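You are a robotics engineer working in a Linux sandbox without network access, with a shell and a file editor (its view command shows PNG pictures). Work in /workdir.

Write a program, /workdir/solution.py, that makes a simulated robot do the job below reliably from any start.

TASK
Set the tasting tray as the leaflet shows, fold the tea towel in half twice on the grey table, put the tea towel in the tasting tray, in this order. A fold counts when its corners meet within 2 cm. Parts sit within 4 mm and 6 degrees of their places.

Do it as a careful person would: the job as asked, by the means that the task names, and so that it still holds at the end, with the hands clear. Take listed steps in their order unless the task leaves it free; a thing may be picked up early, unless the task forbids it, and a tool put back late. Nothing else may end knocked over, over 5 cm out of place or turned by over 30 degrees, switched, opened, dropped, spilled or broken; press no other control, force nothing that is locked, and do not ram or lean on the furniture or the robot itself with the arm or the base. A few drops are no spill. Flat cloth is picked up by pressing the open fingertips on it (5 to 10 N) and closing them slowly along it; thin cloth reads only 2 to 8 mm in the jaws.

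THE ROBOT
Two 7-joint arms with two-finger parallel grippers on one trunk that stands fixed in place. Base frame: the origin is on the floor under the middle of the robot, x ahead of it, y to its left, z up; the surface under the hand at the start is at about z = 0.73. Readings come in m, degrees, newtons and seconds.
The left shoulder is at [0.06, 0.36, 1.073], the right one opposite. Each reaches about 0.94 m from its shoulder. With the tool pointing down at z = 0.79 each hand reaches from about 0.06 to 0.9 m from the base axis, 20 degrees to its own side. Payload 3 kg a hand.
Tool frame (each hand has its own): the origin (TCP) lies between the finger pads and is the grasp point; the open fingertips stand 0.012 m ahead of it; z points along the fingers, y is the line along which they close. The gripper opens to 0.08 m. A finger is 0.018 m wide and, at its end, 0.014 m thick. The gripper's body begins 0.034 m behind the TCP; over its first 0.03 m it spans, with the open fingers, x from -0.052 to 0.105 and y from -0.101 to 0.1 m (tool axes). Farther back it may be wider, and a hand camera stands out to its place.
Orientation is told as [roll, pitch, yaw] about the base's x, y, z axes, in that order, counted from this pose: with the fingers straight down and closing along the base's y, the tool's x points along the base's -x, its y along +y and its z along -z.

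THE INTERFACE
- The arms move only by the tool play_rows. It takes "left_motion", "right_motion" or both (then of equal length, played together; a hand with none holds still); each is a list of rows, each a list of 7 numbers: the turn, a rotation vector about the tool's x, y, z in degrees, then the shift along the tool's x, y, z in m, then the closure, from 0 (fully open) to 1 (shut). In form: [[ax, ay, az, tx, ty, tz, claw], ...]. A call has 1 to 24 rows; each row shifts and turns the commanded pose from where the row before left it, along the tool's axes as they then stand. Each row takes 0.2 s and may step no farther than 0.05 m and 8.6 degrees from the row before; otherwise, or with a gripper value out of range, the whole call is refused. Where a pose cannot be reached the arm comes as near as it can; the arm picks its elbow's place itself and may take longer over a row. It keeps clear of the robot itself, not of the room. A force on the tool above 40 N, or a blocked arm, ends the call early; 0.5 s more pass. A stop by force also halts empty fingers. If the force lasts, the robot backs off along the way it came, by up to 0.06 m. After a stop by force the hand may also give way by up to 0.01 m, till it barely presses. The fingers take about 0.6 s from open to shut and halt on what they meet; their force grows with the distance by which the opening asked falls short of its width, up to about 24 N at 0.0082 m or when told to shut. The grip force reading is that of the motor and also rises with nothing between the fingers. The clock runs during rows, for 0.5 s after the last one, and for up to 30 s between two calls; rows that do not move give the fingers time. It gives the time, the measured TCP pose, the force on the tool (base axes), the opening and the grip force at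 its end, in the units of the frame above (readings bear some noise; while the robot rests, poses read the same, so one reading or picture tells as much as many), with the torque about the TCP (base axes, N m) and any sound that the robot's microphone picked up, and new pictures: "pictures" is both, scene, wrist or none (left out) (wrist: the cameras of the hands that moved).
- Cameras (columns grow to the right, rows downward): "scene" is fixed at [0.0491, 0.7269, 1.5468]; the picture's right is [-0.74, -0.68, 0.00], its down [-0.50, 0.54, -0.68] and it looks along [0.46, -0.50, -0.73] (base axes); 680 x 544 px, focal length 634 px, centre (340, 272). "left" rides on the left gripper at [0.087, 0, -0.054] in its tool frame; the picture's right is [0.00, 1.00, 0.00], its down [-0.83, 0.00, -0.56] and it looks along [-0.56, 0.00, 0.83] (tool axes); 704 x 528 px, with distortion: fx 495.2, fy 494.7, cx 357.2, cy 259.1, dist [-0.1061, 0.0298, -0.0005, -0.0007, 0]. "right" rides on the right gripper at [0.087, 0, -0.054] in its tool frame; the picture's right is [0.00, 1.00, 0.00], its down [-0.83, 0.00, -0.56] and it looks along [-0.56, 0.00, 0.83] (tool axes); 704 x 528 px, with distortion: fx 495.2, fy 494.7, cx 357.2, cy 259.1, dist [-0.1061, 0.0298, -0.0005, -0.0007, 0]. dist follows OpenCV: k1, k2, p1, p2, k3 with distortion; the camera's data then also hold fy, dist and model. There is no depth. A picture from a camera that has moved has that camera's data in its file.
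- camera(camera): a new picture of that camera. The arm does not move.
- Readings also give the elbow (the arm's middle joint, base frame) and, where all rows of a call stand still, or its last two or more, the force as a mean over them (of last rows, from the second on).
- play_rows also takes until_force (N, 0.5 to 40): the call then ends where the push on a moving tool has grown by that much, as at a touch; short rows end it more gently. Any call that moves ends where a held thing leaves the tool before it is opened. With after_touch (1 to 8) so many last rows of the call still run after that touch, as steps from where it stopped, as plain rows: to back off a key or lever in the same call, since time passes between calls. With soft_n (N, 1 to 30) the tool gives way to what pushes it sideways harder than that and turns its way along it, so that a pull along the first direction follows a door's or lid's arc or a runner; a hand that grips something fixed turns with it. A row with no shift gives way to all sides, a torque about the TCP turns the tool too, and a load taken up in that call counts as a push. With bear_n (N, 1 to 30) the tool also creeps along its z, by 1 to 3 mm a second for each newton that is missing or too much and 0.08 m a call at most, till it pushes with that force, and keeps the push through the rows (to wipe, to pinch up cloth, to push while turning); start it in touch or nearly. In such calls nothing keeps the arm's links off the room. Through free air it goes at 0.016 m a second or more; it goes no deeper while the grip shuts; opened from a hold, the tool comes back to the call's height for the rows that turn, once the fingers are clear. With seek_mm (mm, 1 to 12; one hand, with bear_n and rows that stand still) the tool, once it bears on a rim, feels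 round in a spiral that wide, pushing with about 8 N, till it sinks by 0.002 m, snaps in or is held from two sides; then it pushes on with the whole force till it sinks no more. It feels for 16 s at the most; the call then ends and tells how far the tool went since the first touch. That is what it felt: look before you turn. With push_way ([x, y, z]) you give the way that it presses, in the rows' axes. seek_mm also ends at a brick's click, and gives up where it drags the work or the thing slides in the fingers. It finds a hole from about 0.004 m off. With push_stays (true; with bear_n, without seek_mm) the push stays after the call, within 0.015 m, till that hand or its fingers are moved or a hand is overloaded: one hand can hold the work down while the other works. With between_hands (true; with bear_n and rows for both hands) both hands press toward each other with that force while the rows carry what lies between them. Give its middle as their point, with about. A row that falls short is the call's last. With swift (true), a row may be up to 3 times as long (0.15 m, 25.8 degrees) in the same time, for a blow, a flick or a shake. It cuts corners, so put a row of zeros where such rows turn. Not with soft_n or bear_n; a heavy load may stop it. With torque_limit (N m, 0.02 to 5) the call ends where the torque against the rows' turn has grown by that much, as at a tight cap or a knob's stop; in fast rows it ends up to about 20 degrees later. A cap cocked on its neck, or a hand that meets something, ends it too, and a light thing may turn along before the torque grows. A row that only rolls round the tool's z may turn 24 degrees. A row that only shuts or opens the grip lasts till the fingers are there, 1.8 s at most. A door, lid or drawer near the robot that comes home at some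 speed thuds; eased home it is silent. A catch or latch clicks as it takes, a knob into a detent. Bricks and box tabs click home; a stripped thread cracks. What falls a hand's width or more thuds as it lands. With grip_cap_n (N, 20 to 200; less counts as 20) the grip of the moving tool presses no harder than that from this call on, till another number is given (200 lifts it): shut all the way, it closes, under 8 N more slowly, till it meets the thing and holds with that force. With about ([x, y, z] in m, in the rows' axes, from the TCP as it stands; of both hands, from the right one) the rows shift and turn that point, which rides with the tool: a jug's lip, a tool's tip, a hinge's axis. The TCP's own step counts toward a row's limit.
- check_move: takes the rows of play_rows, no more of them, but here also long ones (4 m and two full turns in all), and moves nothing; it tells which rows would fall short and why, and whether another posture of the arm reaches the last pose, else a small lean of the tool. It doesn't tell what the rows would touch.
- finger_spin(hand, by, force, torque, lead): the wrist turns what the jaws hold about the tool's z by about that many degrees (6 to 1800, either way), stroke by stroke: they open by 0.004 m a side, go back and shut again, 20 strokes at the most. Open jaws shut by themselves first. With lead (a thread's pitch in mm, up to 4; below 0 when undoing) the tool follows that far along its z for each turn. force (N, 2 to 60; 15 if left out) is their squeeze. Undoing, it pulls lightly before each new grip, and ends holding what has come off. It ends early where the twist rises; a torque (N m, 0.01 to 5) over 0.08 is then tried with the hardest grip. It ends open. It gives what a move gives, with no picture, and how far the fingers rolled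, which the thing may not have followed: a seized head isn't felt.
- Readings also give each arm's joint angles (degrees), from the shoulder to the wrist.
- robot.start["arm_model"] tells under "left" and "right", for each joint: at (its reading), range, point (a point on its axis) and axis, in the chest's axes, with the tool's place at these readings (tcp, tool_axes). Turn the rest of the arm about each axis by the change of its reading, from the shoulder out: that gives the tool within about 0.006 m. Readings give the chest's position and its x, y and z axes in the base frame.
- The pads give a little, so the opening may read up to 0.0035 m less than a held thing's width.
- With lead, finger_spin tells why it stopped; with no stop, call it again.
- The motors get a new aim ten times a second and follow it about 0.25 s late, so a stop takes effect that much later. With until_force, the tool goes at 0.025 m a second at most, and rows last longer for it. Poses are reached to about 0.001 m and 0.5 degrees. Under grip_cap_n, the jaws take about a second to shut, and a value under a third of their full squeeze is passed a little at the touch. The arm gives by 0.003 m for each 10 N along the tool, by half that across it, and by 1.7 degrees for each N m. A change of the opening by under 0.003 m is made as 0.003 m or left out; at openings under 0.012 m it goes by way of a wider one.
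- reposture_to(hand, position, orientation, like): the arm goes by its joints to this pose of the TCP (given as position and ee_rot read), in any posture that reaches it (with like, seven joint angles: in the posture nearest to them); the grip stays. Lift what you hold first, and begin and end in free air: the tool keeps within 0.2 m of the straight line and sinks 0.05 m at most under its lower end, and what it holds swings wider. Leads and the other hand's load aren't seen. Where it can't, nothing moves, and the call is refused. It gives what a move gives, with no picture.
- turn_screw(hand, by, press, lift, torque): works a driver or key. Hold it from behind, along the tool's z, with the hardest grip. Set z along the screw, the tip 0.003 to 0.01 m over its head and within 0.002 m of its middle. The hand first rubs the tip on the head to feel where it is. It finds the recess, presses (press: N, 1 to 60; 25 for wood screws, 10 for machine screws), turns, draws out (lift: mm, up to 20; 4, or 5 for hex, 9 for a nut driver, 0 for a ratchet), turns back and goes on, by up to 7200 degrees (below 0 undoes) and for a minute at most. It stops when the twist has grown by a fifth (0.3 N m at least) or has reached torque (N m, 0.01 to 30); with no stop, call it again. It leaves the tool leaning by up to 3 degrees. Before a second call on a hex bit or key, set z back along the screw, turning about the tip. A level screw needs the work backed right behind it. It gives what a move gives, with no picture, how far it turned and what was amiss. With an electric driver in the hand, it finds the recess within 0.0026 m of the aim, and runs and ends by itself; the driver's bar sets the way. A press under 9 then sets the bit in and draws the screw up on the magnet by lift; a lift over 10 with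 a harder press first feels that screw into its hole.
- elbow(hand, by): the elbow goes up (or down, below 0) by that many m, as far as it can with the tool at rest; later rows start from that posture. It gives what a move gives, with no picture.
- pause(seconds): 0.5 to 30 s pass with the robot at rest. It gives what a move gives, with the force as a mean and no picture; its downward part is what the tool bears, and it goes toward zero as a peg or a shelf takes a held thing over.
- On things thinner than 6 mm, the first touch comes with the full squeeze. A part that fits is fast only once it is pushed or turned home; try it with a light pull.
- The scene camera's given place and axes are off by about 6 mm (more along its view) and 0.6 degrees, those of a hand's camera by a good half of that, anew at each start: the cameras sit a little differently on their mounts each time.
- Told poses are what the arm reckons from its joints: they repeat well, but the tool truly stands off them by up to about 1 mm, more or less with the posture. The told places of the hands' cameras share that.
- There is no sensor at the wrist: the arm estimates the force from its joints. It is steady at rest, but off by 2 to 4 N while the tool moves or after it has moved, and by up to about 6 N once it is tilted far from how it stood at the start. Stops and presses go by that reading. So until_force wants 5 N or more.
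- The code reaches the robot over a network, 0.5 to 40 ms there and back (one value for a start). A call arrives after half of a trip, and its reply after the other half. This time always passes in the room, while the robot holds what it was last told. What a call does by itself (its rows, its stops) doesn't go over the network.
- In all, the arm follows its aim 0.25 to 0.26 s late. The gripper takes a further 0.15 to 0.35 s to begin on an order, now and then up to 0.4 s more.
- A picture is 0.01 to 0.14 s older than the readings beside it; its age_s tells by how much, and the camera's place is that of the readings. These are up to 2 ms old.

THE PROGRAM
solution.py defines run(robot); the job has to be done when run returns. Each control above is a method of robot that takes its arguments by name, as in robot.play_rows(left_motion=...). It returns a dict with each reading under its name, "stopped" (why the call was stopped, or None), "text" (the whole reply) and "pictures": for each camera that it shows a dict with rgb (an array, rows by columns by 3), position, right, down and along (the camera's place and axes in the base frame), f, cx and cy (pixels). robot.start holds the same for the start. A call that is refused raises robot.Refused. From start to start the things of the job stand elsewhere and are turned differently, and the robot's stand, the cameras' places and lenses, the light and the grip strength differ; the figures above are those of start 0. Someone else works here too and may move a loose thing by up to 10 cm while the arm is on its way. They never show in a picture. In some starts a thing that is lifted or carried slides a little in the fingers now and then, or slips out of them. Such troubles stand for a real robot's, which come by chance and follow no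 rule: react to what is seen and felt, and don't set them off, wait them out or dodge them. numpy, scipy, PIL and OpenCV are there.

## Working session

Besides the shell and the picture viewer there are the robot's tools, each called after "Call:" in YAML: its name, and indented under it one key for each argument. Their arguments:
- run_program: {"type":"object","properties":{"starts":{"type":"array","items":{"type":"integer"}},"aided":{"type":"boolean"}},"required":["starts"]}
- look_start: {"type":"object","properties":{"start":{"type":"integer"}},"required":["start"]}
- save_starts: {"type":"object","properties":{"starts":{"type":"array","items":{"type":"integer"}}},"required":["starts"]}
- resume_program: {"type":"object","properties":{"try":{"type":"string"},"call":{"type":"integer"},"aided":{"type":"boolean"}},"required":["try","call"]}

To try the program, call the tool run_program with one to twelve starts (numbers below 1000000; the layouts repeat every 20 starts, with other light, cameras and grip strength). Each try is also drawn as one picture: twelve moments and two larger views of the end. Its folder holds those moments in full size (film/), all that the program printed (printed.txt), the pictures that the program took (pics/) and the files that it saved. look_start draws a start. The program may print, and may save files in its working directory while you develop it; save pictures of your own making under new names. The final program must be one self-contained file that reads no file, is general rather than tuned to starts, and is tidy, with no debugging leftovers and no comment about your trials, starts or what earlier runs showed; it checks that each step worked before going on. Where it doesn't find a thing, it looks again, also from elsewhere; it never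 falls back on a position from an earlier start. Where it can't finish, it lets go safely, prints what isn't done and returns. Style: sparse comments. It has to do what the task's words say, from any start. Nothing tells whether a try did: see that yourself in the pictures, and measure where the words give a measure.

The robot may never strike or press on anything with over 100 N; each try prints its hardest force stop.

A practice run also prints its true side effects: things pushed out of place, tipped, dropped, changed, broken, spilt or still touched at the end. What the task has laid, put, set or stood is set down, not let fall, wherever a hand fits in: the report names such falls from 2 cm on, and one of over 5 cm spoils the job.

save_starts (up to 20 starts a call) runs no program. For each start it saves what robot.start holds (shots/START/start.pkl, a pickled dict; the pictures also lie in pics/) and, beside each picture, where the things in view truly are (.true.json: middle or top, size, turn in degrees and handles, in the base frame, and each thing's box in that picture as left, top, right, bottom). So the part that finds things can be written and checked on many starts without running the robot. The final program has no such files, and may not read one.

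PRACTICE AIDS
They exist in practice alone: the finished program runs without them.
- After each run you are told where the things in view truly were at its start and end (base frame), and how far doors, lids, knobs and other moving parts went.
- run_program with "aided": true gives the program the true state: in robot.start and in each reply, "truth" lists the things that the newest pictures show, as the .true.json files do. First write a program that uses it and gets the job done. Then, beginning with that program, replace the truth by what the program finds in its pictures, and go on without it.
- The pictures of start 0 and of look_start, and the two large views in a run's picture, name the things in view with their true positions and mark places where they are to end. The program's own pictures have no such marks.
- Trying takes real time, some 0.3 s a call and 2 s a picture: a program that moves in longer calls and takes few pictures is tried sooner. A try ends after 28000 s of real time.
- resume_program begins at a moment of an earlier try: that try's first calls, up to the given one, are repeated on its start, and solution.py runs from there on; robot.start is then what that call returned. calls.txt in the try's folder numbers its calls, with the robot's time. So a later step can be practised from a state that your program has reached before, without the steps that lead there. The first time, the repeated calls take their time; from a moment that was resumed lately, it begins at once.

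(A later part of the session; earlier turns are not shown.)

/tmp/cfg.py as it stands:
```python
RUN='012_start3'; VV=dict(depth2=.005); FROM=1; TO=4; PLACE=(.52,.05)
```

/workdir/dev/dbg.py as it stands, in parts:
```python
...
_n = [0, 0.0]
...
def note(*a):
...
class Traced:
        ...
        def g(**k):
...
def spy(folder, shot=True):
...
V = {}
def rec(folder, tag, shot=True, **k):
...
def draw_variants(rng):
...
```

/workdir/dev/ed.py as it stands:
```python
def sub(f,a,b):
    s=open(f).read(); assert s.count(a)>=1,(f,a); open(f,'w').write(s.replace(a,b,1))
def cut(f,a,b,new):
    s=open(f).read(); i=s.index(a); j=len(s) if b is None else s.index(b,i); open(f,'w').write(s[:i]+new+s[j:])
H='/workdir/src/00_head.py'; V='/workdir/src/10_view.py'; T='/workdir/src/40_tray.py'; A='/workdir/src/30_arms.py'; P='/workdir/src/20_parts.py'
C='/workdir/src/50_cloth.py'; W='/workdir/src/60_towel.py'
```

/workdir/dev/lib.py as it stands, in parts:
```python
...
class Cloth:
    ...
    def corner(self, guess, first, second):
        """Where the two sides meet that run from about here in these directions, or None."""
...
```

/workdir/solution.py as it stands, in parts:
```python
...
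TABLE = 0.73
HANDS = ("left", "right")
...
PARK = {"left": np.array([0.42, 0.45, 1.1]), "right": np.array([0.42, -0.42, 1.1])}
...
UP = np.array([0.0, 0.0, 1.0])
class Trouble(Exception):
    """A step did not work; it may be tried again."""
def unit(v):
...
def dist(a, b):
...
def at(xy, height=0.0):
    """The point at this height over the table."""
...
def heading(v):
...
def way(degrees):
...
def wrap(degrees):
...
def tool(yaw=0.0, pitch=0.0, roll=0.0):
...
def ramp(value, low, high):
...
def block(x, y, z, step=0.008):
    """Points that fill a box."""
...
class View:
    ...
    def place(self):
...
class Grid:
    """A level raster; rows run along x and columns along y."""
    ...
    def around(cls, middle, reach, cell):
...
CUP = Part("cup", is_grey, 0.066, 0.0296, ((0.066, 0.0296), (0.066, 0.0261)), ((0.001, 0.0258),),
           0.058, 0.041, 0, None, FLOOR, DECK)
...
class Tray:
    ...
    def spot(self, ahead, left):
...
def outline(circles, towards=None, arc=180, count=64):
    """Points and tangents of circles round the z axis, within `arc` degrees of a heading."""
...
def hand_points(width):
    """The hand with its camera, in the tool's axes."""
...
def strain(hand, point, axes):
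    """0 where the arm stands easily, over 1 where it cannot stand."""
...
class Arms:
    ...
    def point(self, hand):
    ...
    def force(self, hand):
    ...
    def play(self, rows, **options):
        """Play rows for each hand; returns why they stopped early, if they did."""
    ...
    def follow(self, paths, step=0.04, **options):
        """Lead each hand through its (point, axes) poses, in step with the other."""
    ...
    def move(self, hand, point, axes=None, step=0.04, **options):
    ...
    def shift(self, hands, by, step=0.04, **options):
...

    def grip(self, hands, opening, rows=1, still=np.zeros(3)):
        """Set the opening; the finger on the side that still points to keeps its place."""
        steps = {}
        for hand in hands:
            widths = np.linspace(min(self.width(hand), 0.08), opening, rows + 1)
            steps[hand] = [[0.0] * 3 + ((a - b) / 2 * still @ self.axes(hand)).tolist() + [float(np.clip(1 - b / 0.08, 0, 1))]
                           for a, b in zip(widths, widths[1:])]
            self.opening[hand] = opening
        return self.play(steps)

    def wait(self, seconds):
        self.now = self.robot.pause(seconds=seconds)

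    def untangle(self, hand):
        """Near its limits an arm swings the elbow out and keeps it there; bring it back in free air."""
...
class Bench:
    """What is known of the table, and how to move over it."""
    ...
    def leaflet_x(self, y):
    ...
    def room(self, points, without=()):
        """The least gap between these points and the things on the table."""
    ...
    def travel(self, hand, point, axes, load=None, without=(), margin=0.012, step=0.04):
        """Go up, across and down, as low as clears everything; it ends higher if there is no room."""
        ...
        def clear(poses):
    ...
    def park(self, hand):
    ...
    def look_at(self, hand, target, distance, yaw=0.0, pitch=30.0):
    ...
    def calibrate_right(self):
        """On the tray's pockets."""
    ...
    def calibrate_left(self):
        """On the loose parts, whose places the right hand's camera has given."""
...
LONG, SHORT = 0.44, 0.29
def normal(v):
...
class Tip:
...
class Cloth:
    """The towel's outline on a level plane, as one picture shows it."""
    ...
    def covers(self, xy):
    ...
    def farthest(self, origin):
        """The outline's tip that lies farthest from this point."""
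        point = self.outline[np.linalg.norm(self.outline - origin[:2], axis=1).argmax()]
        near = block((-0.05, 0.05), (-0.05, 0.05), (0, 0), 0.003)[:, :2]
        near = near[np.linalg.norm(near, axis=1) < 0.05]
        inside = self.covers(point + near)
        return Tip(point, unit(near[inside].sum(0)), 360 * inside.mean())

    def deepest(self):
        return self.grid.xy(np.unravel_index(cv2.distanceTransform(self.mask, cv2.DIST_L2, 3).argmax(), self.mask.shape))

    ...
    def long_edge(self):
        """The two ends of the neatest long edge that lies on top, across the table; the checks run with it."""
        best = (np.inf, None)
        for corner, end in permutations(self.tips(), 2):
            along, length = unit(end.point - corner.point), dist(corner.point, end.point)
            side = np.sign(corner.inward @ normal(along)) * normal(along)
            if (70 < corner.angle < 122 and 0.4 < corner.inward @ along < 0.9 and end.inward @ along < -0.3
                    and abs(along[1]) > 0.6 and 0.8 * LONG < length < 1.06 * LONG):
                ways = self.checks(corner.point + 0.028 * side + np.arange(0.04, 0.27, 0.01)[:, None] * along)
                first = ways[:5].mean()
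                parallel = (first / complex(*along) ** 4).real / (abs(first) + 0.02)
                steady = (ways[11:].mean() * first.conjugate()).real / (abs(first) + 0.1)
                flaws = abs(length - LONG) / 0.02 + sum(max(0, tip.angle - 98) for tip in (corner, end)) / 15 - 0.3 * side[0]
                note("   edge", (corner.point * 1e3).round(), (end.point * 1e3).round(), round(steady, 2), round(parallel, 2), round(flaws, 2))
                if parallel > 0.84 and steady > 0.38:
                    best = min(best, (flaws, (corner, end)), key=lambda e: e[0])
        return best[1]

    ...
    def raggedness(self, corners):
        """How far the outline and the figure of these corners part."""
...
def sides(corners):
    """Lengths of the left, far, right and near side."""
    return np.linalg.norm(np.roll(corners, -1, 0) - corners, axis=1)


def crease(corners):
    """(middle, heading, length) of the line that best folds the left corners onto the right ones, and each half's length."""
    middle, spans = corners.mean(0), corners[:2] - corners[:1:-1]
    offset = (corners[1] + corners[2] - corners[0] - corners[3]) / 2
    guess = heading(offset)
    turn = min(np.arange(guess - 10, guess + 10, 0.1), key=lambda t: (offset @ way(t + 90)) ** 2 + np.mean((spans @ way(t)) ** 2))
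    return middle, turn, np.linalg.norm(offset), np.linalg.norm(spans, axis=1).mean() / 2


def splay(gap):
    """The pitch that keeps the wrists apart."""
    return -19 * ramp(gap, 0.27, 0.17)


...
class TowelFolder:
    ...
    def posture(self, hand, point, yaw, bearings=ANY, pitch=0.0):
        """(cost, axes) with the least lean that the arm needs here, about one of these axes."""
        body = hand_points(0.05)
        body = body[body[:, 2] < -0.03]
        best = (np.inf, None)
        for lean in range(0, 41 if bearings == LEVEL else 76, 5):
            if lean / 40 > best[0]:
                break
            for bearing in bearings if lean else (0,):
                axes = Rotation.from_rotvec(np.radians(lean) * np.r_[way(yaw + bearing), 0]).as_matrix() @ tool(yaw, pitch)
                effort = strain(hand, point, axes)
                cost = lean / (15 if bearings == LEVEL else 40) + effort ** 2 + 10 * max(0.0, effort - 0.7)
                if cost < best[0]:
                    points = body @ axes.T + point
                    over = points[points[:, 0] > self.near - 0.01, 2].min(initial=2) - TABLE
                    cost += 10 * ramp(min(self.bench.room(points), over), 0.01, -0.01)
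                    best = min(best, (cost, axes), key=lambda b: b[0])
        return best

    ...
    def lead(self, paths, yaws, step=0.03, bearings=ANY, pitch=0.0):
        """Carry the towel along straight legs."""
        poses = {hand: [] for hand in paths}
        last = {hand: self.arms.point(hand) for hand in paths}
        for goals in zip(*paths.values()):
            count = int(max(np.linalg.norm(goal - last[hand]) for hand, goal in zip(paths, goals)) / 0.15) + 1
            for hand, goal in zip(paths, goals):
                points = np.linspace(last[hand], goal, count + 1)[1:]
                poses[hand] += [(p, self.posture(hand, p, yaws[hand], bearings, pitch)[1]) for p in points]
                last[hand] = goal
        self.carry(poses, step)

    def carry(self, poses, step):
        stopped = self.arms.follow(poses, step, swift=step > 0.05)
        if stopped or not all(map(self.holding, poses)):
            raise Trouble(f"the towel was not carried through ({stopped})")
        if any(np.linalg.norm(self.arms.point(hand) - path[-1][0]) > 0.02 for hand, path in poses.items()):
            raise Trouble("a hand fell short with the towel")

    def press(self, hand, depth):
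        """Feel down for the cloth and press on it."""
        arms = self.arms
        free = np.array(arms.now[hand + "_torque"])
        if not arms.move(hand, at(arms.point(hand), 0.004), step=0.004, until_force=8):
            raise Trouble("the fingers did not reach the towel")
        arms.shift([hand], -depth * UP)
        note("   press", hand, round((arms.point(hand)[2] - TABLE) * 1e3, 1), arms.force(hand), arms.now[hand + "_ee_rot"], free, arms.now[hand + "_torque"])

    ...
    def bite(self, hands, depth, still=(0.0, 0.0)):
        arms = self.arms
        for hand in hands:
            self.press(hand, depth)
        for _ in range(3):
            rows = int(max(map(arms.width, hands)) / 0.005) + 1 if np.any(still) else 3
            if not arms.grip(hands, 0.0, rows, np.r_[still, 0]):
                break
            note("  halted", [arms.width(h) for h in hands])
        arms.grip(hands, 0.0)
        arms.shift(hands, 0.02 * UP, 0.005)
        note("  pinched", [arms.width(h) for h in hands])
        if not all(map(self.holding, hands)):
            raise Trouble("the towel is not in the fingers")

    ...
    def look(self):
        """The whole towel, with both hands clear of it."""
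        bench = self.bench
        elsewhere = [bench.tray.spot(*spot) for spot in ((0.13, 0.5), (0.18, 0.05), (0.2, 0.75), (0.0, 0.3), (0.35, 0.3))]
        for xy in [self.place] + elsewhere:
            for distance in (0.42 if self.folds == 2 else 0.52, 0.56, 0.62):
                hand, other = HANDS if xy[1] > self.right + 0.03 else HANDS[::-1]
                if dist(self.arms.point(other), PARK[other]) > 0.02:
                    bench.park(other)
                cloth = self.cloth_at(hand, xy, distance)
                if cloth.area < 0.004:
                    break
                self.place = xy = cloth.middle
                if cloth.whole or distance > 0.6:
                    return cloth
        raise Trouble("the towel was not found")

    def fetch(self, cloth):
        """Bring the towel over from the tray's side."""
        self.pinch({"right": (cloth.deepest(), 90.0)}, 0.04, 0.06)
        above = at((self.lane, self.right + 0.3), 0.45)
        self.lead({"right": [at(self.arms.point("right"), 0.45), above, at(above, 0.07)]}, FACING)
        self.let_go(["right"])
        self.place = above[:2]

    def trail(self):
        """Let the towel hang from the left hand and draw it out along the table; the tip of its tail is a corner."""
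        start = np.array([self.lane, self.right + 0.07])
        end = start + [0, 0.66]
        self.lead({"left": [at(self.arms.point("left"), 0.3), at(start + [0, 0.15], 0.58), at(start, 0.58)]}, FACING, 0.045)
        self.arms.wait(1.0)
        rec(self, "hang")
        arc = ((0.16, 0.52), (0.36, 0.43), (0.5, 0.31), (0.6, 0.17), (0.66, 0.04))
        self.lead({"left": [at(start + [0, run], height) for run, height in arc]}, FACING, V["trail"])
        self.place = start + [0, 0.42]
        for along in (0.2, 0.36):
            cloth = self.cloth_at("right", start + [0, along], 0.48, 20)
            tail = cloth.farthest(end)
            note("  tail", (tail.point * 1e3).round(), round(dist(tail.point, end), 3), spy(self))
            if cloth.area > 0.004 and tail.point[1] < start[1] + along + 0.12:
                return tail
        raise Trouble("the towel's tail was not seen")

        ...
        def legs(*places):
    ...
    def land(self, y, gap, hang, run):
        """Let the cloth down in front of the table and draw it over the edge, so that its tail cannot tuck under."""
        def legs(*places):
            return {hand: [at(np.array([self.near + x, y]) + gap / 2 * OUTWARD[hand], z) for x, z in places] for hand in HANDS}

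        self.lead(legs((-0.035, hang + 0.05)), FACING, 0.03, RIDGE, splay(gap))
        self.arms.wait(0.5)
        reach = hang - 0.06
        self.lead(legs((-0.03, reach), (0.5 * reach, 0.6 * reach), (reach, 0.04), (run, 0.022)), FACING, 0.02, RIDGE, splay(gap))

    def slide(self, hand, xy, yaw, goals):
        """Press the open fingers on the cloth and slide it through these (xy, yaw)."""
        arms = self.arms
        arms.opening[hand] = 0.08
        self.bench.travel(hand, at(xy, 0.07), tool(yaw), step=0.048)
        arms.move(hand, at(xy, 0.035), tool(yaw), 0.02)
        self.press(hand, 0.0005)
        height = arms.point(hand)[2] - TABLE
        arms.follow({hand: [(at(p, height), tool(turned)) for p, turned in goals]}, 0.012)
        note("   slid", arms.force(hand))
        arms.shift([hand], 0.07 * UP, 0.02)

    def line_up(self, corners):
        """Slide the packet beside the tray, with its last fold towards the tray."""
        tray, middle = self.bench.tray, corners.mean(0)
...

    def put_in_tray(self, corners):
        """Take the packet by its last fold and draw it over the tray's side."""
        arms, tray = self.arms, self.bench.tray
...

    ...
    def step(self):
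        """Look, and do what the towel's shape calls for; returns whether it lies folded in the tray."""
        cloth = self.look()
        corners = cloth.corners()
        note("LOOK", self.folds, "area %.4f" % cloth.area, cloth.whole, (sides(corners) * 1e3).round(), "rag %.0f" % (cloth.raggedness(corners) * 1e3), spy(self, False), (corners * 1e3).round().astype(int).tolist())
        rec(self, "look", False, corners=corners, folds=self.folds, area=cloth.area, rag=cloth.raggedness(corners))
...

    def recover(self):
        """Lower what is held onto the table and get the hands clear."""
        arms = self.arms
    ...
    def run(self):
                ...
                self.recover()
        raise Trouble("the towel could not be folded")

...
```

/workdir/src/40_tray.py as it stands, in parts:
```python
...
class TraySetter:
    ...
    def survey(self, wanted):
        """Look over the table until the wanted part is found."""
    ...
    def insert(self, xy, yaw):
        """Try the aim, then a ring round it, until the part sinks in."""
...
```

View /workdir/runs/063_start3/film.png

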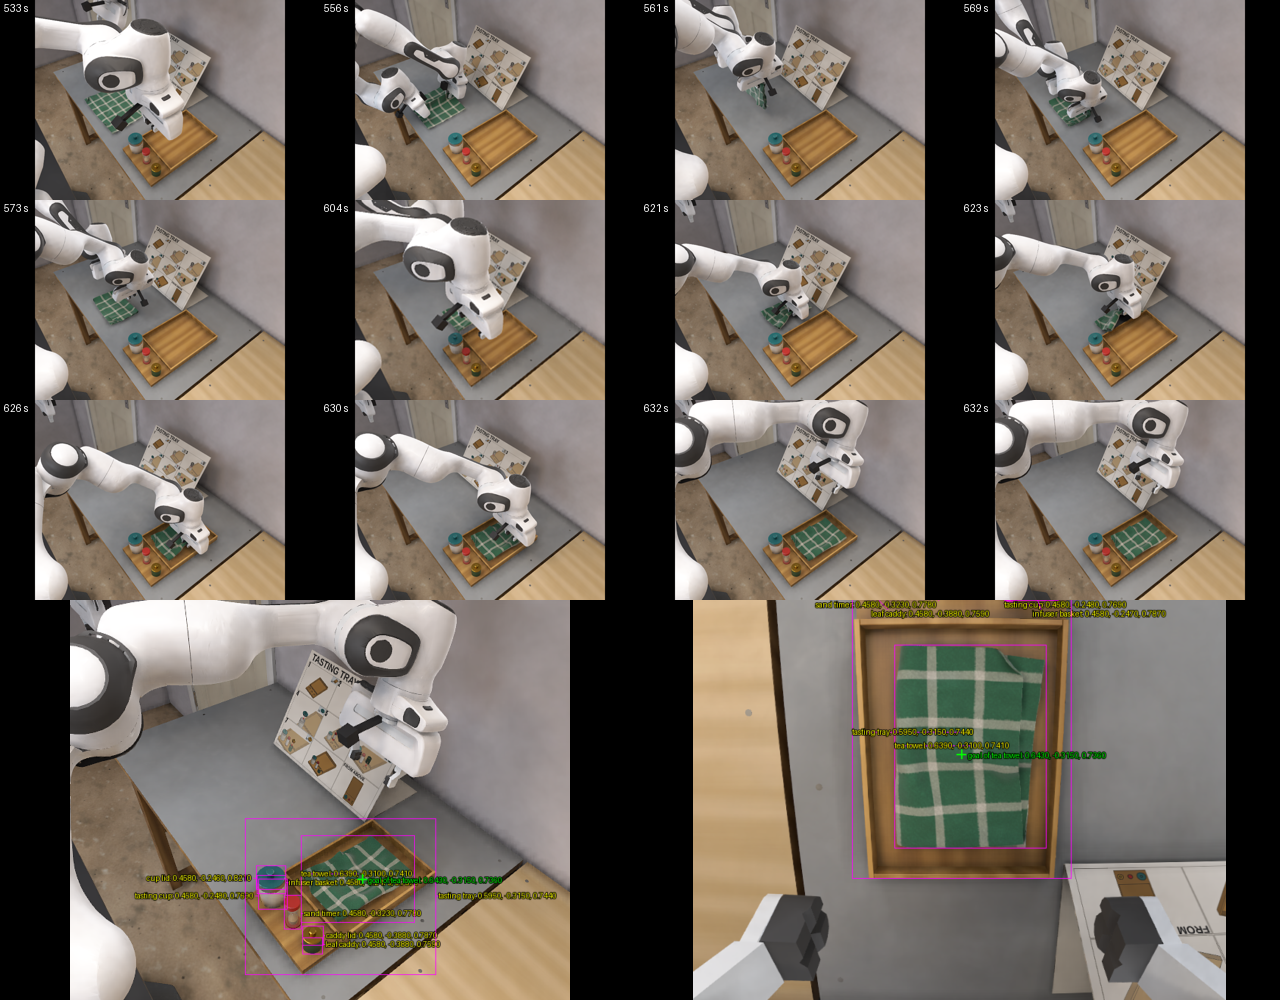

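```bash
cd /workdir
cp -r src bak/src_063
```

```text
(no output)
```

```bash
cd /workdir && cat dev/top.py dev/t6.py && python3 dev/top.py 0.19 1.1 3 043_start11@188 043_start13@187 043_start16@193 043_start17@291 043_start3@192 043_start9@182
```

```text
import sys; sys.path.insert(0,'/workdir/dev')
from t6 import *
import json
# top.py half scale cols run@n,n : rectified hand picture at or before call n, with true corners
half,scale,cols=float(sys.argv[1]),float(sys.argv[2]),int(sys.argv[3]); out=[];names=[]
for a in sys.argv[4:]:
    run,ks=a.split('@'); S,log=load(run); D={r['n']:r for r in map(json.loads,open(f'/workdir/runs/{run}/data.txt'))}
    for k in map(int,ks.split(',')):
        T=np.array(D[k]['T']); v=S[max(c for c in S if c<=k and S[c].hand in HANDS)].view()
        cl=Cloth(v,Grid.around(T.mean(0)[:2],.42,.001),tray_of(run))
        g=Grid.around(cl.middle,half,.001/scale); rgb,ok=v.chart(g,.003); im=np.ascontiguousarray((rgb*ok[...,None]).astype(np.uint8)[...,::-1])
        for i,p in enumerate(T):
            q=tuple(int(round(x)) for x in g.index(p[:2])[::-1]); cv2.circle(im,q,2,(0,0,255),-1); cv2.putText(im,str(i),(q[0]+4,q[1]+4+3*i),0,.4,(0,255,255))
        out.append(im); names.append(f'{run}@{k}')
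mont(out,'/workdir/view/a.png',cols,1,names)
import sys; sys.path.insert(0,'/workdir/dev')
import lib; lib.note=lambda *a: print(*a) if VERB else None
from load import *
import pickle
VERB=False
exec(open('/workdir/dev/states.py').readline())
def tray_of(run):
    f=f'/workdir/runs/{run}/state.pkl'
    if os.path.exists(f): s=pickle.load(open(f,'rb')); return Tray(np.array(s[0]),s[1])
    k=run.split('_')[1]
    for n,s in STATES.items():
        if n.split('_')[1]==k: return Tray(np.array(s[0]),s[1])
    return Tray(np.array([.3,-.6]),0)
def draw(run,v,half=None,quad=False,height=.003,scale=1):
    c=v.place+v.pose()[1][:,2]*(v.place[2]-TABLE)/-v.pose()[1][2,2]
    g=Grid.around(c,.42,.001); cl=Cloth(v,g,tray_of(run),height)
    rgb,ok=v.chart(g,height); im=np.ascontiguousarray((rgb*ok[...,None]).astype(np.uint8)[...,::-1])
    im=cv2.resize(im,None,fx=scale,fy=scale)
    px=lambda p: tuple(int(round((x+.5)*scale-.5)) for x in g.index(p)[::-1])
    for p in cl.outline[::3]: cv2.circle(im,px(p),0,(255,0,255),-1)
    for t in cl.tips(): cv2.line(im,px(t.point),px(t.point+.02*t.inward),(0,255,255),1); cv2.putText(im,str(int(t.angle)),px(t.point-.012*t.inward),0,.4,(0,255,255))
    e=cl.long_edge()
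    if e: cv2.line(im,px(e[0].point),px(e[1].point),(255,255,0),1)
    if quad:
        q=cl.corners()
        for p in q: cv2.circle(im,px(p),4,(0,0,255),1)
    m=np.array(px(cl.middle)); h=(np.array(half or (.19,.26))*1000*scale).astype(int)
    im=np.pad(im,((600,600),(600,600),(0,0)))[m[1]+600-h[0]:m[1]+600+h[0],m[0]+600-h[1]:m[0]+600+h[1]]
    return cl,np.ascontiguousarray(im)
if __name__=='__main__':
    out=[];names=[]; VERB=True
    for a in sys.argv[1:]:
        run,ks=a.split('@'); S,log=load(run)
        for k in ks.split(','):
            k=[c for c in S if S[c].hand=='left'][0] if k=='L' else int(k)
            cl,im=draw(run,S[k].view(),quad=True); out.append(im); names.append(f'{run}@{k}')
            q=cl.corners(); print(names[-1],'area %.4f'%cl.area,cl.whole,np.array([dist(q[i],q[i-1]) for i in range(4)])*1e3,'rag %.1f'%(cl.raggedness(q)*1e3))
    mont(out,'/workdir/view/a.png',3,1,names)
```

View /workdir/view/a.png

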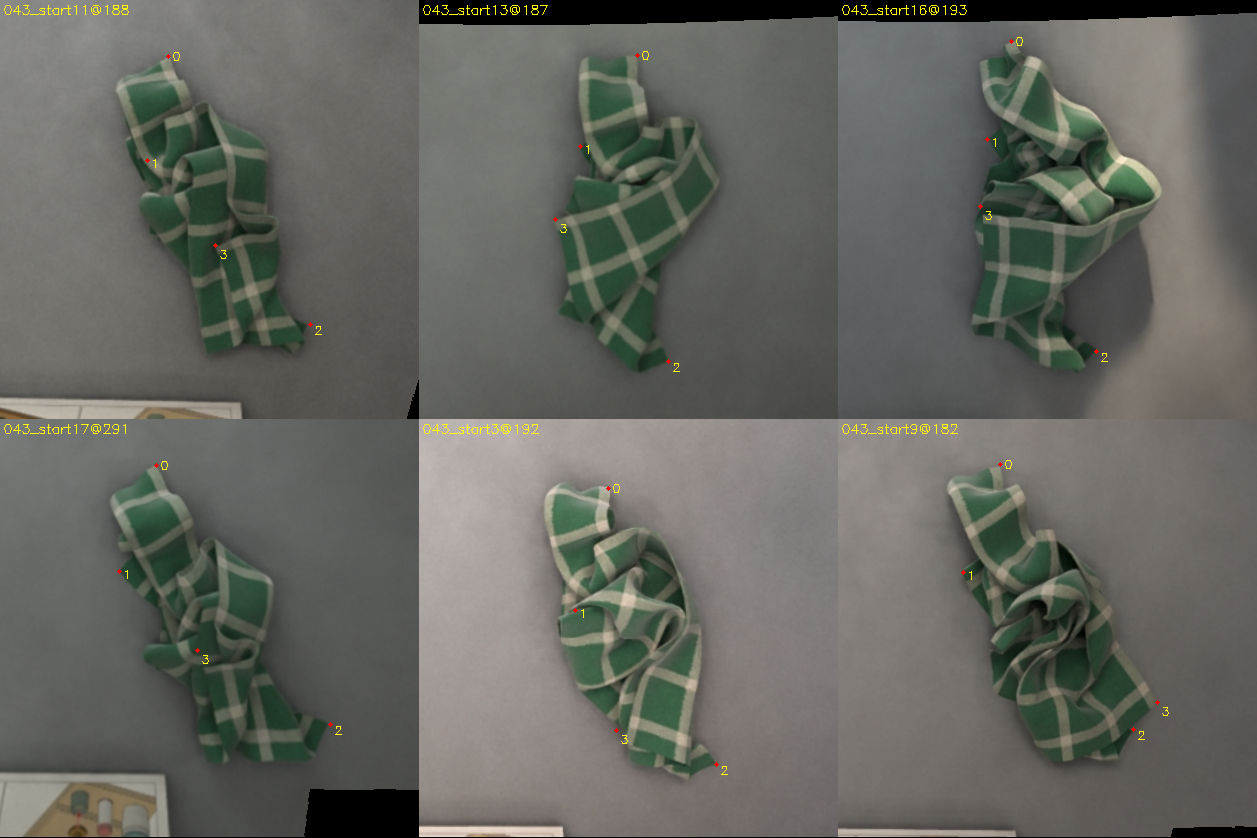

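```bash
cd /workdir && cat > src/60_towel.py <<'E'

# ---------------------------------------------------------------- folding the towel

# Axes to lean the hand about: any, the one that keeps both fingertips equally high, and the pinched ridge.
ANY, LEVEL, RIDGE = tuple(range(0, 360, 30)), (90, 270), (0, 180)
FACING = {"left": -90.0, "right": 90.0}
OUTWARD = {"left": np.array([0.0, 1.0]), "right": np.array([0.0, -1.0])}
# A pinch leaves creases, so the fingers keep this far from the corners.
BEAK, FLAP, INSET = 0.058, 0.047, 0.029


@dataclass
class Grip:
    xy: np.ndarray
    yaw: float
    opening: float = 0.05
    still: tuple = (0.0, 0.0)


def sides(corners):
    """Lengths of the left, far, right and near side."""
    return np.linalg.norm(np.roll(corners, -1, 0) - corners, axis=1)


def crease(corners):
    """(middle, heading, length) of the line that best folds the left corners onto the right ones, and each half's length."""
    middle, spans = corners.mean(0), corners[:2] - corners[:1:-1]
    offset = (corners[1] + corners[2] - corners[0] - corners[3]) / 2
    guess = heading(offset)
    turn = min(np.arange(guess - 10, guess + 10, 0.1), key=lambda t: (offset @ way(t + 90)) ** 2 + np.mean((spans @ way(t)) ** 2))
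    return middle, turn, np.linalg.norm(offset), np.linalg.norm(spans, axis=1).mean() / 2


def splay(gap):
    """The pitch that keeps the wrists apart."""
    return -19 * ramp(gap, 0.27, 0.17)


def pair(middle, stages):
    """Both hands on one ridge, cameras outward, at each (height, gap, way from the right hand to the left)."""
    paths = {hand: [] for hand in HANDS}
    for height, gap, turn in stages:
        for hand, yaw in (("left", turn - 180), ("right", turn)):
            paths[hand].append((at(np.asarray(middle) - gap / 2 * way(yaw), height), tool(yaw, splay(gap))))
    return paths


def abreast(y, gap, places):
    """Points for both hands, side by side, at each (x, height)."""
    return {hand: [at(np.array([x, y]) + gap / 2 * OUTWARD[hand], z) for x, z in places] for hand in HANDS}


class TowelFolder:
    def __init__(self, bench):
        self.bench, self.arms = bench, bench.arms
        self.folds = 0
        self.spreads = 0
        self.slides = 0
        self.lined_up = False
        self.place = bench.tray.spot(0.13, 0.5)

    # The free part of the table: from its near edge to the leaflet, and leftwards from the tray.
    @property
    def near(self):
        edge = self.bench.near_edge
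        return edge[0] + edge[1] * (self.right + 0.3) if edge else self.bench.tray.row[0] - 0.093

    @property
    def far(self):
        feet = [self.bench.leaflet_x(self.right + y) for y in (0.05, 0.45)] if self.bench.leaflet else []
        return min(feet + [self.near + 0.42])

    @property
    def right(self):
        return max(self.bench.tray.spot(ahead, 0.105)[1] for ahead in (-0.04, 0.32))

    @property
    def lane(self):
        return float(np.clip(0.52, self.near + 0.17, self.far - 0.17))

    def centre_line(self, room):
        """Where both arms work easily on something that needs this much room from the tray."""
        return max(self.right + room, np.interp(self.near, (0.25, 0.47), (-0.02, 0.08)))

    def posture(self, hand, point, yaw, bearings=ANY, pitch=0.0):
        """(cost, axes) with the least lean that the arm needs here, about one of these axes."""
        body = hand_points(0.05)
        body = body[body[:, 2] < -0.03]
        best = (np.inf, None)
        for lean in range(0, 41 if bearings == LEVEL else 76, 5):
            if lean / 40 > best[0]:
                break
            for bearing in bearings if lean else (0,):
                axes = Rotation.from_rotvec(np.radians(lean) * np.r_[way(yaw + bearing), 0]).as_matrix() @ tool(yaw, pitch)
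                effort = strain(hand, point, axes)
                cost = lean / (15 if bearings == LEVEL else 40) + effort ** 2 + 10 * max(0.0, effort - 0.7)
                if cost < best[0]:
                    points = body @ axes.T + point
                    over = points[points[:, 0] > self.near - 0.01, 2].min(initial=2) - TABLE
                    cost += 10 * ramp(min(self.bench.room(points), over), 0.01, -0.01)
                    best = min(best, (cost, axes), key=lambda b: b[0])
        return best

    def yaw(self, hand):
        return heading(self.arms.axes(hand)[:, 1]) - 90

    def holding(self, hand):
        return self.arms.opening[hand] == 0 and 0.0008 < self.arms.width(hand) < 0.025

    def lead(self, paths, yaws, step=0.03, bearings=ANY, pitch=0.0):
        """Carry the towel along straight legs."""
        poses = {hand: [] for hand in paths}
        last = {hand: self.arms.point(hand) for hand in paths}
        for goals in zip(*paths.values()):
            count = int(max(np.linalg.norm(goal - last[hand]) for hand, goal in zip(paths, goals)) / 0.15) + 1
            for hand, goal in zip(paths, goals):
                points = np.linspace(last[hand], goal, count + 1)[1:]
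                poses[hand] += [(p, self.posture(hand, p, yaws[hand], bearings, pitch)[1]) for p in points]
                last[hand] = goal
        self.carry(poses, step)

    def carry(self, poses, step):
        stopped = self.arms.follow(poses, step)
        if stopped or not all(map(self.holding, poses)):
            raise Trouble(f"the towel was not carried through ({stopped})")
        if any(np.linalg.norm(self.arms.point(hand) - path[-1][0]) > 0.02 for hand, path in poses.items()):
            raise Trouble("a hand fell short with the towel")

    def press(self, hand, depth):
        """Feel down for the cloth and press on it."""
        arms = self.arms
        if not arms.move(hand, at(arms.point(hand), 0.004), step=0.004, until_force=8):
            raise Trouble("the fingers did not reach the towel")
        arms.shift([hand], -depth * UP)
        note("   press", hand, round((arms.point(hand)[2] - TABLE) * 1e3, 1), arms.force(hand), arms.now[hand + "_ee_rot"])

    def work_fingers(self, openings, still):
        """Open or shut slowly while pressing; a stop by force halts the fingers, so go on after it."""
        for _ in range(3):
            stroke = max(abs(self.arms.width(hand) - opening) for hand, opening in openings.items())
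            if not self.arms.grip_each(openings, int(stroke / 0.005) + 1 if np.any(list(still.values())) else 3, still):
                break
            note("  halted", [self.arms.width(h) for h in openings])
        self.arms.grip_each(openings)

    def bite(self, depth, still):
        """Press, shut the fingers and lift a little; still tells for each hand which finger keeps its place."""
        arms, hands = self.arms, list(still)
        for hand in hands:
            self.press(hand, depth)
        self.work_fingers(dict.fromkeys(hands, 0.0), still)
        arms.shift(hands, 0.02 * UP, 0.005)
        note("  pinched", [arms.width(h) for h in hands])
        if not all(map(self.holding, hands)):
            raise Trouble("the towel is not in the fingers")

    def pinch(self, grips, pile=0.025, depth=0.0025):
        """Pinch up the cloth; pile is how high it may lie there."""
        arms = self.arms
        for hand, grip in grips.items():
            arms.opening[hand] = grip.opening
            axes = self.posture(hand, at(grip.xy, 0.013), grip.yaw, LEVEL)[1]
            self.bench.travel(hand, at(grip.xy, pile + 0.05), axes, step=0.048)
            arms.move(hand, at(grip.xy, pile + 0.015), axes, 0.02)
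        self.bite(depth, {hand: grip.still for hand, grip in grips.items()})

    def tip_grip(self, hand, tip):
        """A ridge that runs towards the tip does not bend it over."""
        xy = tip.point + BEAK * tip.inward
        yaw = min((wrap(heading(tip.inward) + turn) for turn in (0, 180)),
                  key=lambda y: self.posture(hand, at(xy, 0.013), y, LEVEL)[0] + abs(wrap(y - FACING[hand])) / 200)
        note("  tip", hand, (tip.point * 1e3).round(), round(tip.angle), round(yaw))
        return {hand: Grip(xy, yaw)}

    def lift_off(self, hands):
        self.arms.follow({h: [(p, self.posture(h, p, self.yaw(h))[1])] for h in hands for p in [self.arms.point(h) + 0.07 * UP]}, 0.02)

    def let_go(self, hands):
        self.arms.grip(hands, 0.045)
        self.lift_off(hands)

    def cloth_at(self, hand, xy, distance, yaw=0.0):
        view = self.bench.look_at(hand, at(xy + 0.11 * distance * way(yaw)), distance, yaw)
        return Cloth(view, Grid.around(xy, 0.42, 0.001), self.bench.tray)

    def look(self):
        """The whole towel, with both hands clear of it."""
        bench = self.bench
        elsewhere = [bench.tray.spot(*spot) for spot in ((0.13, 0.5), (0.18, 0.05), (0.2, 0.75), (0.0, 0.3), (0.35, 0.3))]
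        for xy in [self.place] + elsewhere:
            for distance in ((0.52, 0.42, 0.34)[self.folds], 0.56, 0.62):
                hand, other = HANDS if xy[1] > self.right + 0.03 else HANDS[::-1]
                if dist(self.arms.point(other), PARK[other]) > 0.02:
                    bench.park(other)
                cloth = self.cloth_at(hand, xy, distance)
                if cloth.area < 0.004:
                    break
                self.place = xy = cloth.middle
                if cloth.whole or distance > 0.6:
                    return cloth
        raise Trouble("the towel was not found")

    def fetch(self, cloth):
        """Bring the towel over from the tray's side."""
        self.bench.park("left")
        self.pinch({"right": Grip(cloth.deepest(), 90.0, 0.04)}, 0.06)
        above = at((self.lane, self.right + 0.3), 0.45)
        self.lead({"right": [at(self.arms.point("right"), 0.45), above, at(above, 0.07)]}, FACING)
        self.let_go(["right"])
        self.place = above[:2]

    def trail(self, sense):
        """Let the towel hang from the left hand and draw it out along the table; the tip of its tail is a corner."""
        start = np.array([self.lane, self.right + 0.39 - 0.31 * sense])
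        end = start + [0, 0.62 * sense]
        held = self.arms.point("left")
        self.lead({"left": [at((3 * held[:2] + start) / 4, 0.3), at(start, 0.56)]}, FACING, 0.04)
        self.arms.wait(1.0)
        rec(self, "hang")
        arc = ((0.12, 0.51), (0.32, 0.42), (0.46, 0.3), (0.56, 0.16), (0.62, 0.04))
        self.lead({"left": [at(start + [0, run * sense], height) for run, height in arc]}, FACING, 0.035)
        self.place = end - [0, 0.22 * sense]
        if sense < 0:
            self.let_go(["left"])
        for back in (0.42, 0.28):
            cloth = self.cloth_at("right" if sense > 0 else "left", end - [0, back * sense], 0.46, 20 * sense)
            tail = cloth.farthest(end)
            rec(self, "tail", tail=tail.point, length=dist(tail.point, end), angle=tail.angle)
            if cloth.area > 0.004 and dist(tail.point, end) > back - 0.12:
                return tail, dist(tail.point, end)
        raise Trouble("the towel's tail was not seen")

    def open_out(self, cloth):
        """Get hold of two opposite corners and lay the towel down as two triangles."""
        if self.posture("left", at(cloth.deepest(), 0.013), -90, LEVEL)[0] > 4:
            return self.fetch(cloth)
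        first = {"left": Grip(cloth.deepest(), -45.0, 0.035)} if self.folds else self.tip_grip("left", cloth.farthest(cloth.middle + [0.05, 0]))
        self.pinch(first, 0.04)
        self.folds = self.spreads = self.slides = 0
        for least in (0.42, 0.4, 0.33):
            self.pinch(self.tip_grip("left", self.trail(-1)[0]))
            tail, length = self.trail(1)
            if length > least:
                break
            self.bench.park("right")
            self.let_go(["left"])
            self.pinch(self.tip_grip("left", tail))
        else:
            raise Trouble("the towel does not hang out")
        self.pinch(self.tip_grip("right", tail))
        gap = min(dist(*map(self.arms.point, HANDS)) + 0.005, np.hypot(LONG, SHORT) - 2 * BEAK)
        y, end = self.centre_line(0.125 + gap / 2), np.clip(0.36, self.near + 0.05, self.far - 0.29)
        self.lead({hand: [self.arms.point(hand) + 0.08 * UP] for hand in HANDS}, {hand: self.yaw(hand) for hand in HANDS})
        self.lead(abreast(y, gap, [(self.lane, 0.32), (self.far - 0.03, 0.3)]), FACING)
        self.arms.wait(0.5)
        rec(self, "diagonal", gap=gap)
        self.lead(abreast(y, gap, self.downhill(end, 0.025)), FACING)
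        self.let_go(HANDS)
        self.place = np.array([end + 0.12, y])

    def downhill(self, end, height):
        """From before the leaflet towards the robot, gently at first so that the tail trails."""
        return [(end + (self.far - 0.03 - end) * run, height + (0.27 - height) * drop)
                for run, drop in ((1, 1), (0.68, 0.8), (0.38, 0.54), (0.14, 0.24), (0, 0))]

    def over_edge(self, y, gap, hang, yaws, end, height, pitch=0.0):
        """Let the cloth down in front of the table and draw it over the edge, so that its tail cannot tuck under."""
        self.lead(abreast(y, gap, [(self.near - 0.035, hang + 0.05)]), yaws, 0.03, RIDGE, pitch)
        self.arms.wait(0.5)
        reach = hang - 0.06
        places = [(-0.03, reach), (0.5 * reach, max(0.6 * reach, height + 0.03)), (reach, height + 0.018), (end, height)]
        self.lead(abreast(y, gap, [(self.near + x, z) for x, z in places]), yaws, 0.02, RIDGE, pitch)

    def edge_grip(self, cloth, hand, tip, along, side):
        """Near this end of a long edge, which runs along from it with the towel on that side."""
        ring = cloth.outline[np.abs(np.linalg.norm(cloth.outline - tip, axis=1) - BEAK) < 0.002]
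        border = unit(ring[(ring @ side).argmax()] - tip) if len(ring) else side
        if border @ along < 0.45:
            return Grip(tip + INSET * along + FLAP * side, heading(along))
        inward = -np.sign(normal(border) @ side) * normal(border)
        return Grip(tip + BEAK * border + 0.01 * inward, heading(border), 0.036, inward)

    def spread(self, cloth, ends, side):
        """Hang the towel from a long edge and lay it flat, the same face up."""
        arms = self.arms
        self.spreads += 1
        right, left = sorted(ends, key=lambda p: p[1])
        along = unit(left - right)
        grips = {"left": self.edge_grip(cloth, "left", left, -along, side), "right": self.edge_grip(cloth, "right", right, along, side)}
        self.pinch(grips)
        rec(self, "edge", grips={h: [g.xy, g.yaw, g.opening] for h, g in grips.items()})
        line = arms.point("left") - arms.point("right")
        gap, onward = np.linalg.norm(line), -np.sign(side[0])
        yaws = {hand: self.yaw(hand) + 90 - heading(line) for hand in HANDS}
        y, hang = self.centre_line(0.27), SHORT - FLAP
        self.lead({hand: [arms.point(hand) + np.r_[0.05 * side, 0.12]] for hand in HANDS}, {hand: self.yaw(hand) for hand in HANDS})
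        self.lead(abreast(y, gap, [(self.lane, 0.33)]), yaws)
        arms.wait(0.5)
        rec(self, "hung")
        for hand in HANDS: arms.look(hand)
        if onward > 0:
            end = self.near + 0.26
            self.over_edge(y, gap, hang, yaws, 0.24, 0.065)
        else:
            end = np.clip(0.36, self.near + 0.1, self.far - 0.28)
            self.lead(abreast(y, gap, [(self.far - 0.03, 0.3)] + self.downhill(end + 0.02, 0.065)), yaws)
        rec(self, "drawn")
        # A step back on the way down turns the free flap outward.
        self.lead(abreast(y, gap, [(end - back * onward, z) for back, z in ((0.055, 0.028), (0.05, 0.021), (0.0, 0.021))]), yaws, 0.012, LEVEL)
        rec(self, "laid")
        for hand in HANDS: arms.look(hand)
        for hand in HANDS:
            self.press(hand, 0.002)
        self.work_fingers(dict.fromkeys(HANDS, 0.052), dict.fromkeys(HANDS, (-onward, 0.0)))
        self.lift_off(HANDS)
        self.place = np.array([end - 0.08 * onward, y])

    def slide(self, hand, xy, yaw, goals):
        """Press the open fingers on the cloth and slide it through these (xy, yaw)."""
        arms = self.arms
        arms.opening[hand] = 0.08
        self.bench.travel(hand, at(xy, 0.07), tool(yaw), step=0.048)
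        arms.move(hand, at(xy, 0.035), tool(yaw), 0.02)
        self.press(hand, 0.001)
        height = arms.point(hand)[2] - TABLE
        arms.follow({hand: [(at(p, height), tool(turned)) for p, turned in goals]}, 0.012)
        note("   slid", arms.force(hand))
        arms.shift([hand], 0.07 * UP, 0.02)

    def fold(self, corners):
        """Pinch a ridge between the left and the right half, let both hang, and lay them down one on the other."""
        arms = self.arms
        opening, depth = ((0.05, 0.0025), (V["open2"], V["depth2"]))[self.folds]
        middle, turn, width, half = crease(corners)
        gap = width - 2 * INSET
        arms.opening = dict.fromkeys(HANDS, opening)
        arms.follow({hand: [(at(arms.point(hand), 0.3), tool(FACING[hand] - 45))] for hand in HANDS}, 0.048)
        arms.follow({hand: [(p + np.r_[0.12 * OUTWARD[hand], 0.05], axes), (p, axes), (at(p, 0.07), axes)]
                     for hand, [(p, axes)] in pair(middle, [(0.2, gap, turn)]).items()})
        goal = pair(middle, [(0.034, gap, turn)])
        for _ in range(2):
            stopped = arms.follow(goal, 0.02)
            if not stopped and all(dist(arms.point(hand), goal[hand][0][0]) < 0.002 for hand in HANDS):
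                break
        else:
            raise Trouble("the hands did not reach the fold")
        self.bite(depth, dict.fromkeys(HANDS, (0.0, 0.0)))
        rec(self, "held")
        self.folds += 1
        gap = dist(*map(arms.point, HANDS)) + 0.001
        y = self.centre_line(0.14 + gap / 2)
        self.carry(pair(middle, [(half + 0.045, gap, turn)]), 0.02)
        self.carry(pair((middle[0], (y + middle[1]) / 2), [(half + 0.05, gap, 45), (half + 0.05, gap, 90)]), 0.03)
        rec(self, "hung")
        self.over_edge(y, gap, half, FACING, half + 0.025, 0.022, splay(gap))
        rec(self, "laid")
        self.place, self.lined_up = np.array([self.near + 0.03 + half / 2, y]), False
        arms.grip(HANDS, 0.02)
        arms.shift(HANDS, np.array([0.04, 0, 0.002]), 0.01)
        arms.shift(HANDS, 0.08 * UP)

    def line_up(self, corners):
        """Slide the packet beside the tray, with its last fold towards the tray."""
        tray, middle = self.bench.tray, corners.mean(0)
        facing = heading(corners[1] + corners[2] - corners[0] - corners[3])
        self.place, self.lined_up = tray.spot(0.175, 0.22), True
        self.bench.park("left")
        self.slide("right", middle, facing + 180, [((middle + self.place) / 2 + [0, 0.02], tray.yaw + 90), (self.place, tray.yaw + 90)])

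    def put_in_tray(self, corners):
        """Take the packet by its last fold and draw it over the tray's side."""
        arms, tray = self.arms, self.bench.tray
        onward = unit(corners[2] + corners[3] - corners[0] - corners[1])
        self.bench.park("left")
        self.pinch({"right": Grip((corners[2] + corners[3]) / 2 - 0.019 * onward, heading(onward) + 90, 0.05, -onward)}, depth=0.003)
        rec(self, "held")
        self.place = tray.spot(0.185, 0)
        path = [at(tray.spot(0.185, left), height) for left, height in ((0.18, 0.09), (0.12, 0.09), (0.03, 0.07), (-0.05, 0.03))]
        self.lead({"right": path}, {"right": tray.yaw}, 0.015)
        arms.grip(["right"], 0.025)
        arms.shift(["right"], np.r_[0.018 * way(tray.yaw - 90), 0.004], 0.006)
        arms.shift(["right"], 0.07 * UP, 0.02)

    def is_rectangle(self, cloth, corners, width, length, slack, ragged):
        turn = heading(corners[0] + corners[1] - corners[2] - corners[3]) - 90
        return (cloth.whole and abs(turn) < 20 and cloth.raggedness(corners) < ragged
                and np.abs(sides(corners) - [width, length] * 2).max() < slack)

    def step(self):
        """Look, and do what the towel's shape calls for; returns whether it lies folded in the tray."""
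        cloth = self.look()
        corners = cloth.corners()
        note("LOOK", self.folds, "area %.4f" % cloth.area, cloth.whole, (sides(corners) * 1e3).round(), "rag %.0f" % (cloth.raggedness(corners) * 1e3), spy(self, False))
        rec(self, "look", False, corners=corners, folds=self.folds, area=cloth.area, rag=cloth.raggedness(corners))
        if self.folds == 2 and self.bench.tray.gap(cloth.middle) < -0.05:
            return True
        if self.folds == 2 and self.lined_up and self.is_rectangle(cloth, corners, LONG / 2, SHORT / 2, 0.05, 0.04):
            self.put_in_tray(corners)
        elif self.folds == 2 and self.is_rectangle(cloth, corners, SHORT / 2, LONG / 2, 0.05, 0.04):
            self.line_up(corners)
        elif self.folds == 1 and self.is_rectangle(cloth, corners, LONG / 2, SHORT, 0.04, 0.04):
            self.fold(corners)
        elif self.is_rectangle(cloth, corners, SHORT, LONG, 0.022, V["rag"]):
            self.folds = 0
            self.fold(corners)
        elif not self.folds and self.spreads < 3 and (edge := cloth.long_edge()):
            self.spread(cloth, *edge)
        else:
            self.open_out(cloth)
        return False

    def recover(self):
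        """Lower what is held onto the table and get the hands clear."""
        arms = self.arms
        held = [hand for hand in HANDS if self.holding(hand)]
        if held:
            middle = np.mean([arms.point(hand) for hand in held], axis=0)
            self.place = np.array([self.lane, np.clip(middle[1], self.right + 0.27, self.right + 0.45)])
            by = self.place - middle[:2]
            for height in (max(middle[2] - TABLE, 0.3), 0.06) if middle[2] > TABLE + 0.1 or middle[0] < self.near + 0.1 else ():
                arms.follow({h: [(p, self.posture(h, p, self.yaw(h))[1])] for h in held for p in [at(arms.point(h)[:2] + by, height)]}, 0.03)
                by = np.zeros(2)
        low = [hand for hand in HANDS if arms.point(hand)[2] < TABLE + 0.1]
        if low:
            self.let_go(low)
        for hand in HANDS:
            arms.untangle(hand)

    def run(self):
        for _ in range(40):
            try:
                if self.step():
                    return
            except Trouble as trouble:
                note("TROUBLE", trouble)
                self.recover()
        raise Trouble("the towel could not be folded")
E
python3 - <<'E'
import sys; sys.path.insert(0,'/workdir/dev')
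from ed import *
cut(A, "    def grip(self", "    def wait", '''    def grip(self, hands, opening, rows=1):
        return self.grip_each(dict.fromkeys(hands, opening), rows)

    def grip_each(self, openings, rows=1, still=None):
        """Set each hand's opening; the finger on the side that its still points to keeps its place."""
        steps = {}
        for hand, opening in openings.items():
            side = np.sign(np.dot(still[hand], self.axes(hand)[:2, 1])) if still else 0
            widths = np.linspace(min(self.width(hand), 0.08), opening, rows + 1)
            steps[hand] = [[0.0, 0.0, 0.0, 0.0, float((a - b) / 2 * side), 0.0, float(np.clip(1 - b / 0.08, 0, 1))]
                           for a, b in zip(widths, widths[1:])]
            self.opening[hand] = opening
        return self.play(steps)

''')
sub(C, '''"""The two ends of the neatest long edge that lies on top, across the table; the checks run with it."""''', '''"""(ends, way into the towel) of the neatest long edge that lies on top, across the table; the checks run with it."""''')
sub(C, "best = min(best, (flaws, (corner, end)), key=lambda e: e[0])", "best = min(best, (flaws, ((corner.point, end.point), side)), key=lambda e: e[0])")
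sub(C, "- 0.3 * side[0]", "+ 0.3 * side[0]")
cut(C, "        near = block((-0.05", "    def deepest", '''        ring = point + 0.055 * np.array([way(turn) for turn in range(0, 360, 3)])
        inside = self.covers(ring)
        return Tip(point, unit((ring[inside] - point).sum(0) + 0.01 * (self.middle - point)), 360 * inside.mean())

''')
E
grep -n "\.grip(" src/40_tray.py | head -20; cat > dev/r2.py <<'E'
def run(robot):
    bench = Bench(Traced(robot))
    try:
        bench.park("left")
        bench.calibrate_right()
        setter = TraySetter(bench)
        setter.survey(CUP)
        bench.calibrate_left()
        setter.run()
        _pickle.dump((bench.tray.row, bench.tray.yaw, bench.near_edge, bench.leaflet, bench.arms.mount, _n[0]), open("state.pkl", "wb"))
        f = TowelFolder(bench); t0 = _n[1]; done = 0
        note("TRAYDONE", bench.near_edge, bench.leaflet)
        rng = np.random.default_rng(int(abs(bench.tray.row[0]) * 1e7) % 100000); draw_variants(rng)
        while _n[1] - t0 < BUDGET + 100 * f.folds and done < CYCLES:
            try:
                if f.step():
                    done += 1; note("CYCLE", done)
                    if done < CYCLES: f.fetch(f.look())
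            except Trouble as t:
                note("TROUBLE", t); f.recover()
    except Trouble as t:
        note("GAVE UP", t)
E
echo 'BUDGET=330; CYCLES=1; CHOICES=dict(open2=[.08],depth2=[.005],rag=[.022])' > /tmp/cfg.py; ./mk dev/dbg.py dev/r2.py /tmp/cfg.py; python3 -m pyflakes solution.py 2>&1 | head
```

```text
183:        arms.grip([hand], 0.0)
253:        self.arms.grip([hand], min(self.arms.width(hand) + 0.012, 0.08))
309:                arms.grip([hand], min(arms.width(hand) + 0.012, 0.08))
python3.13: No module named pyflakes
```

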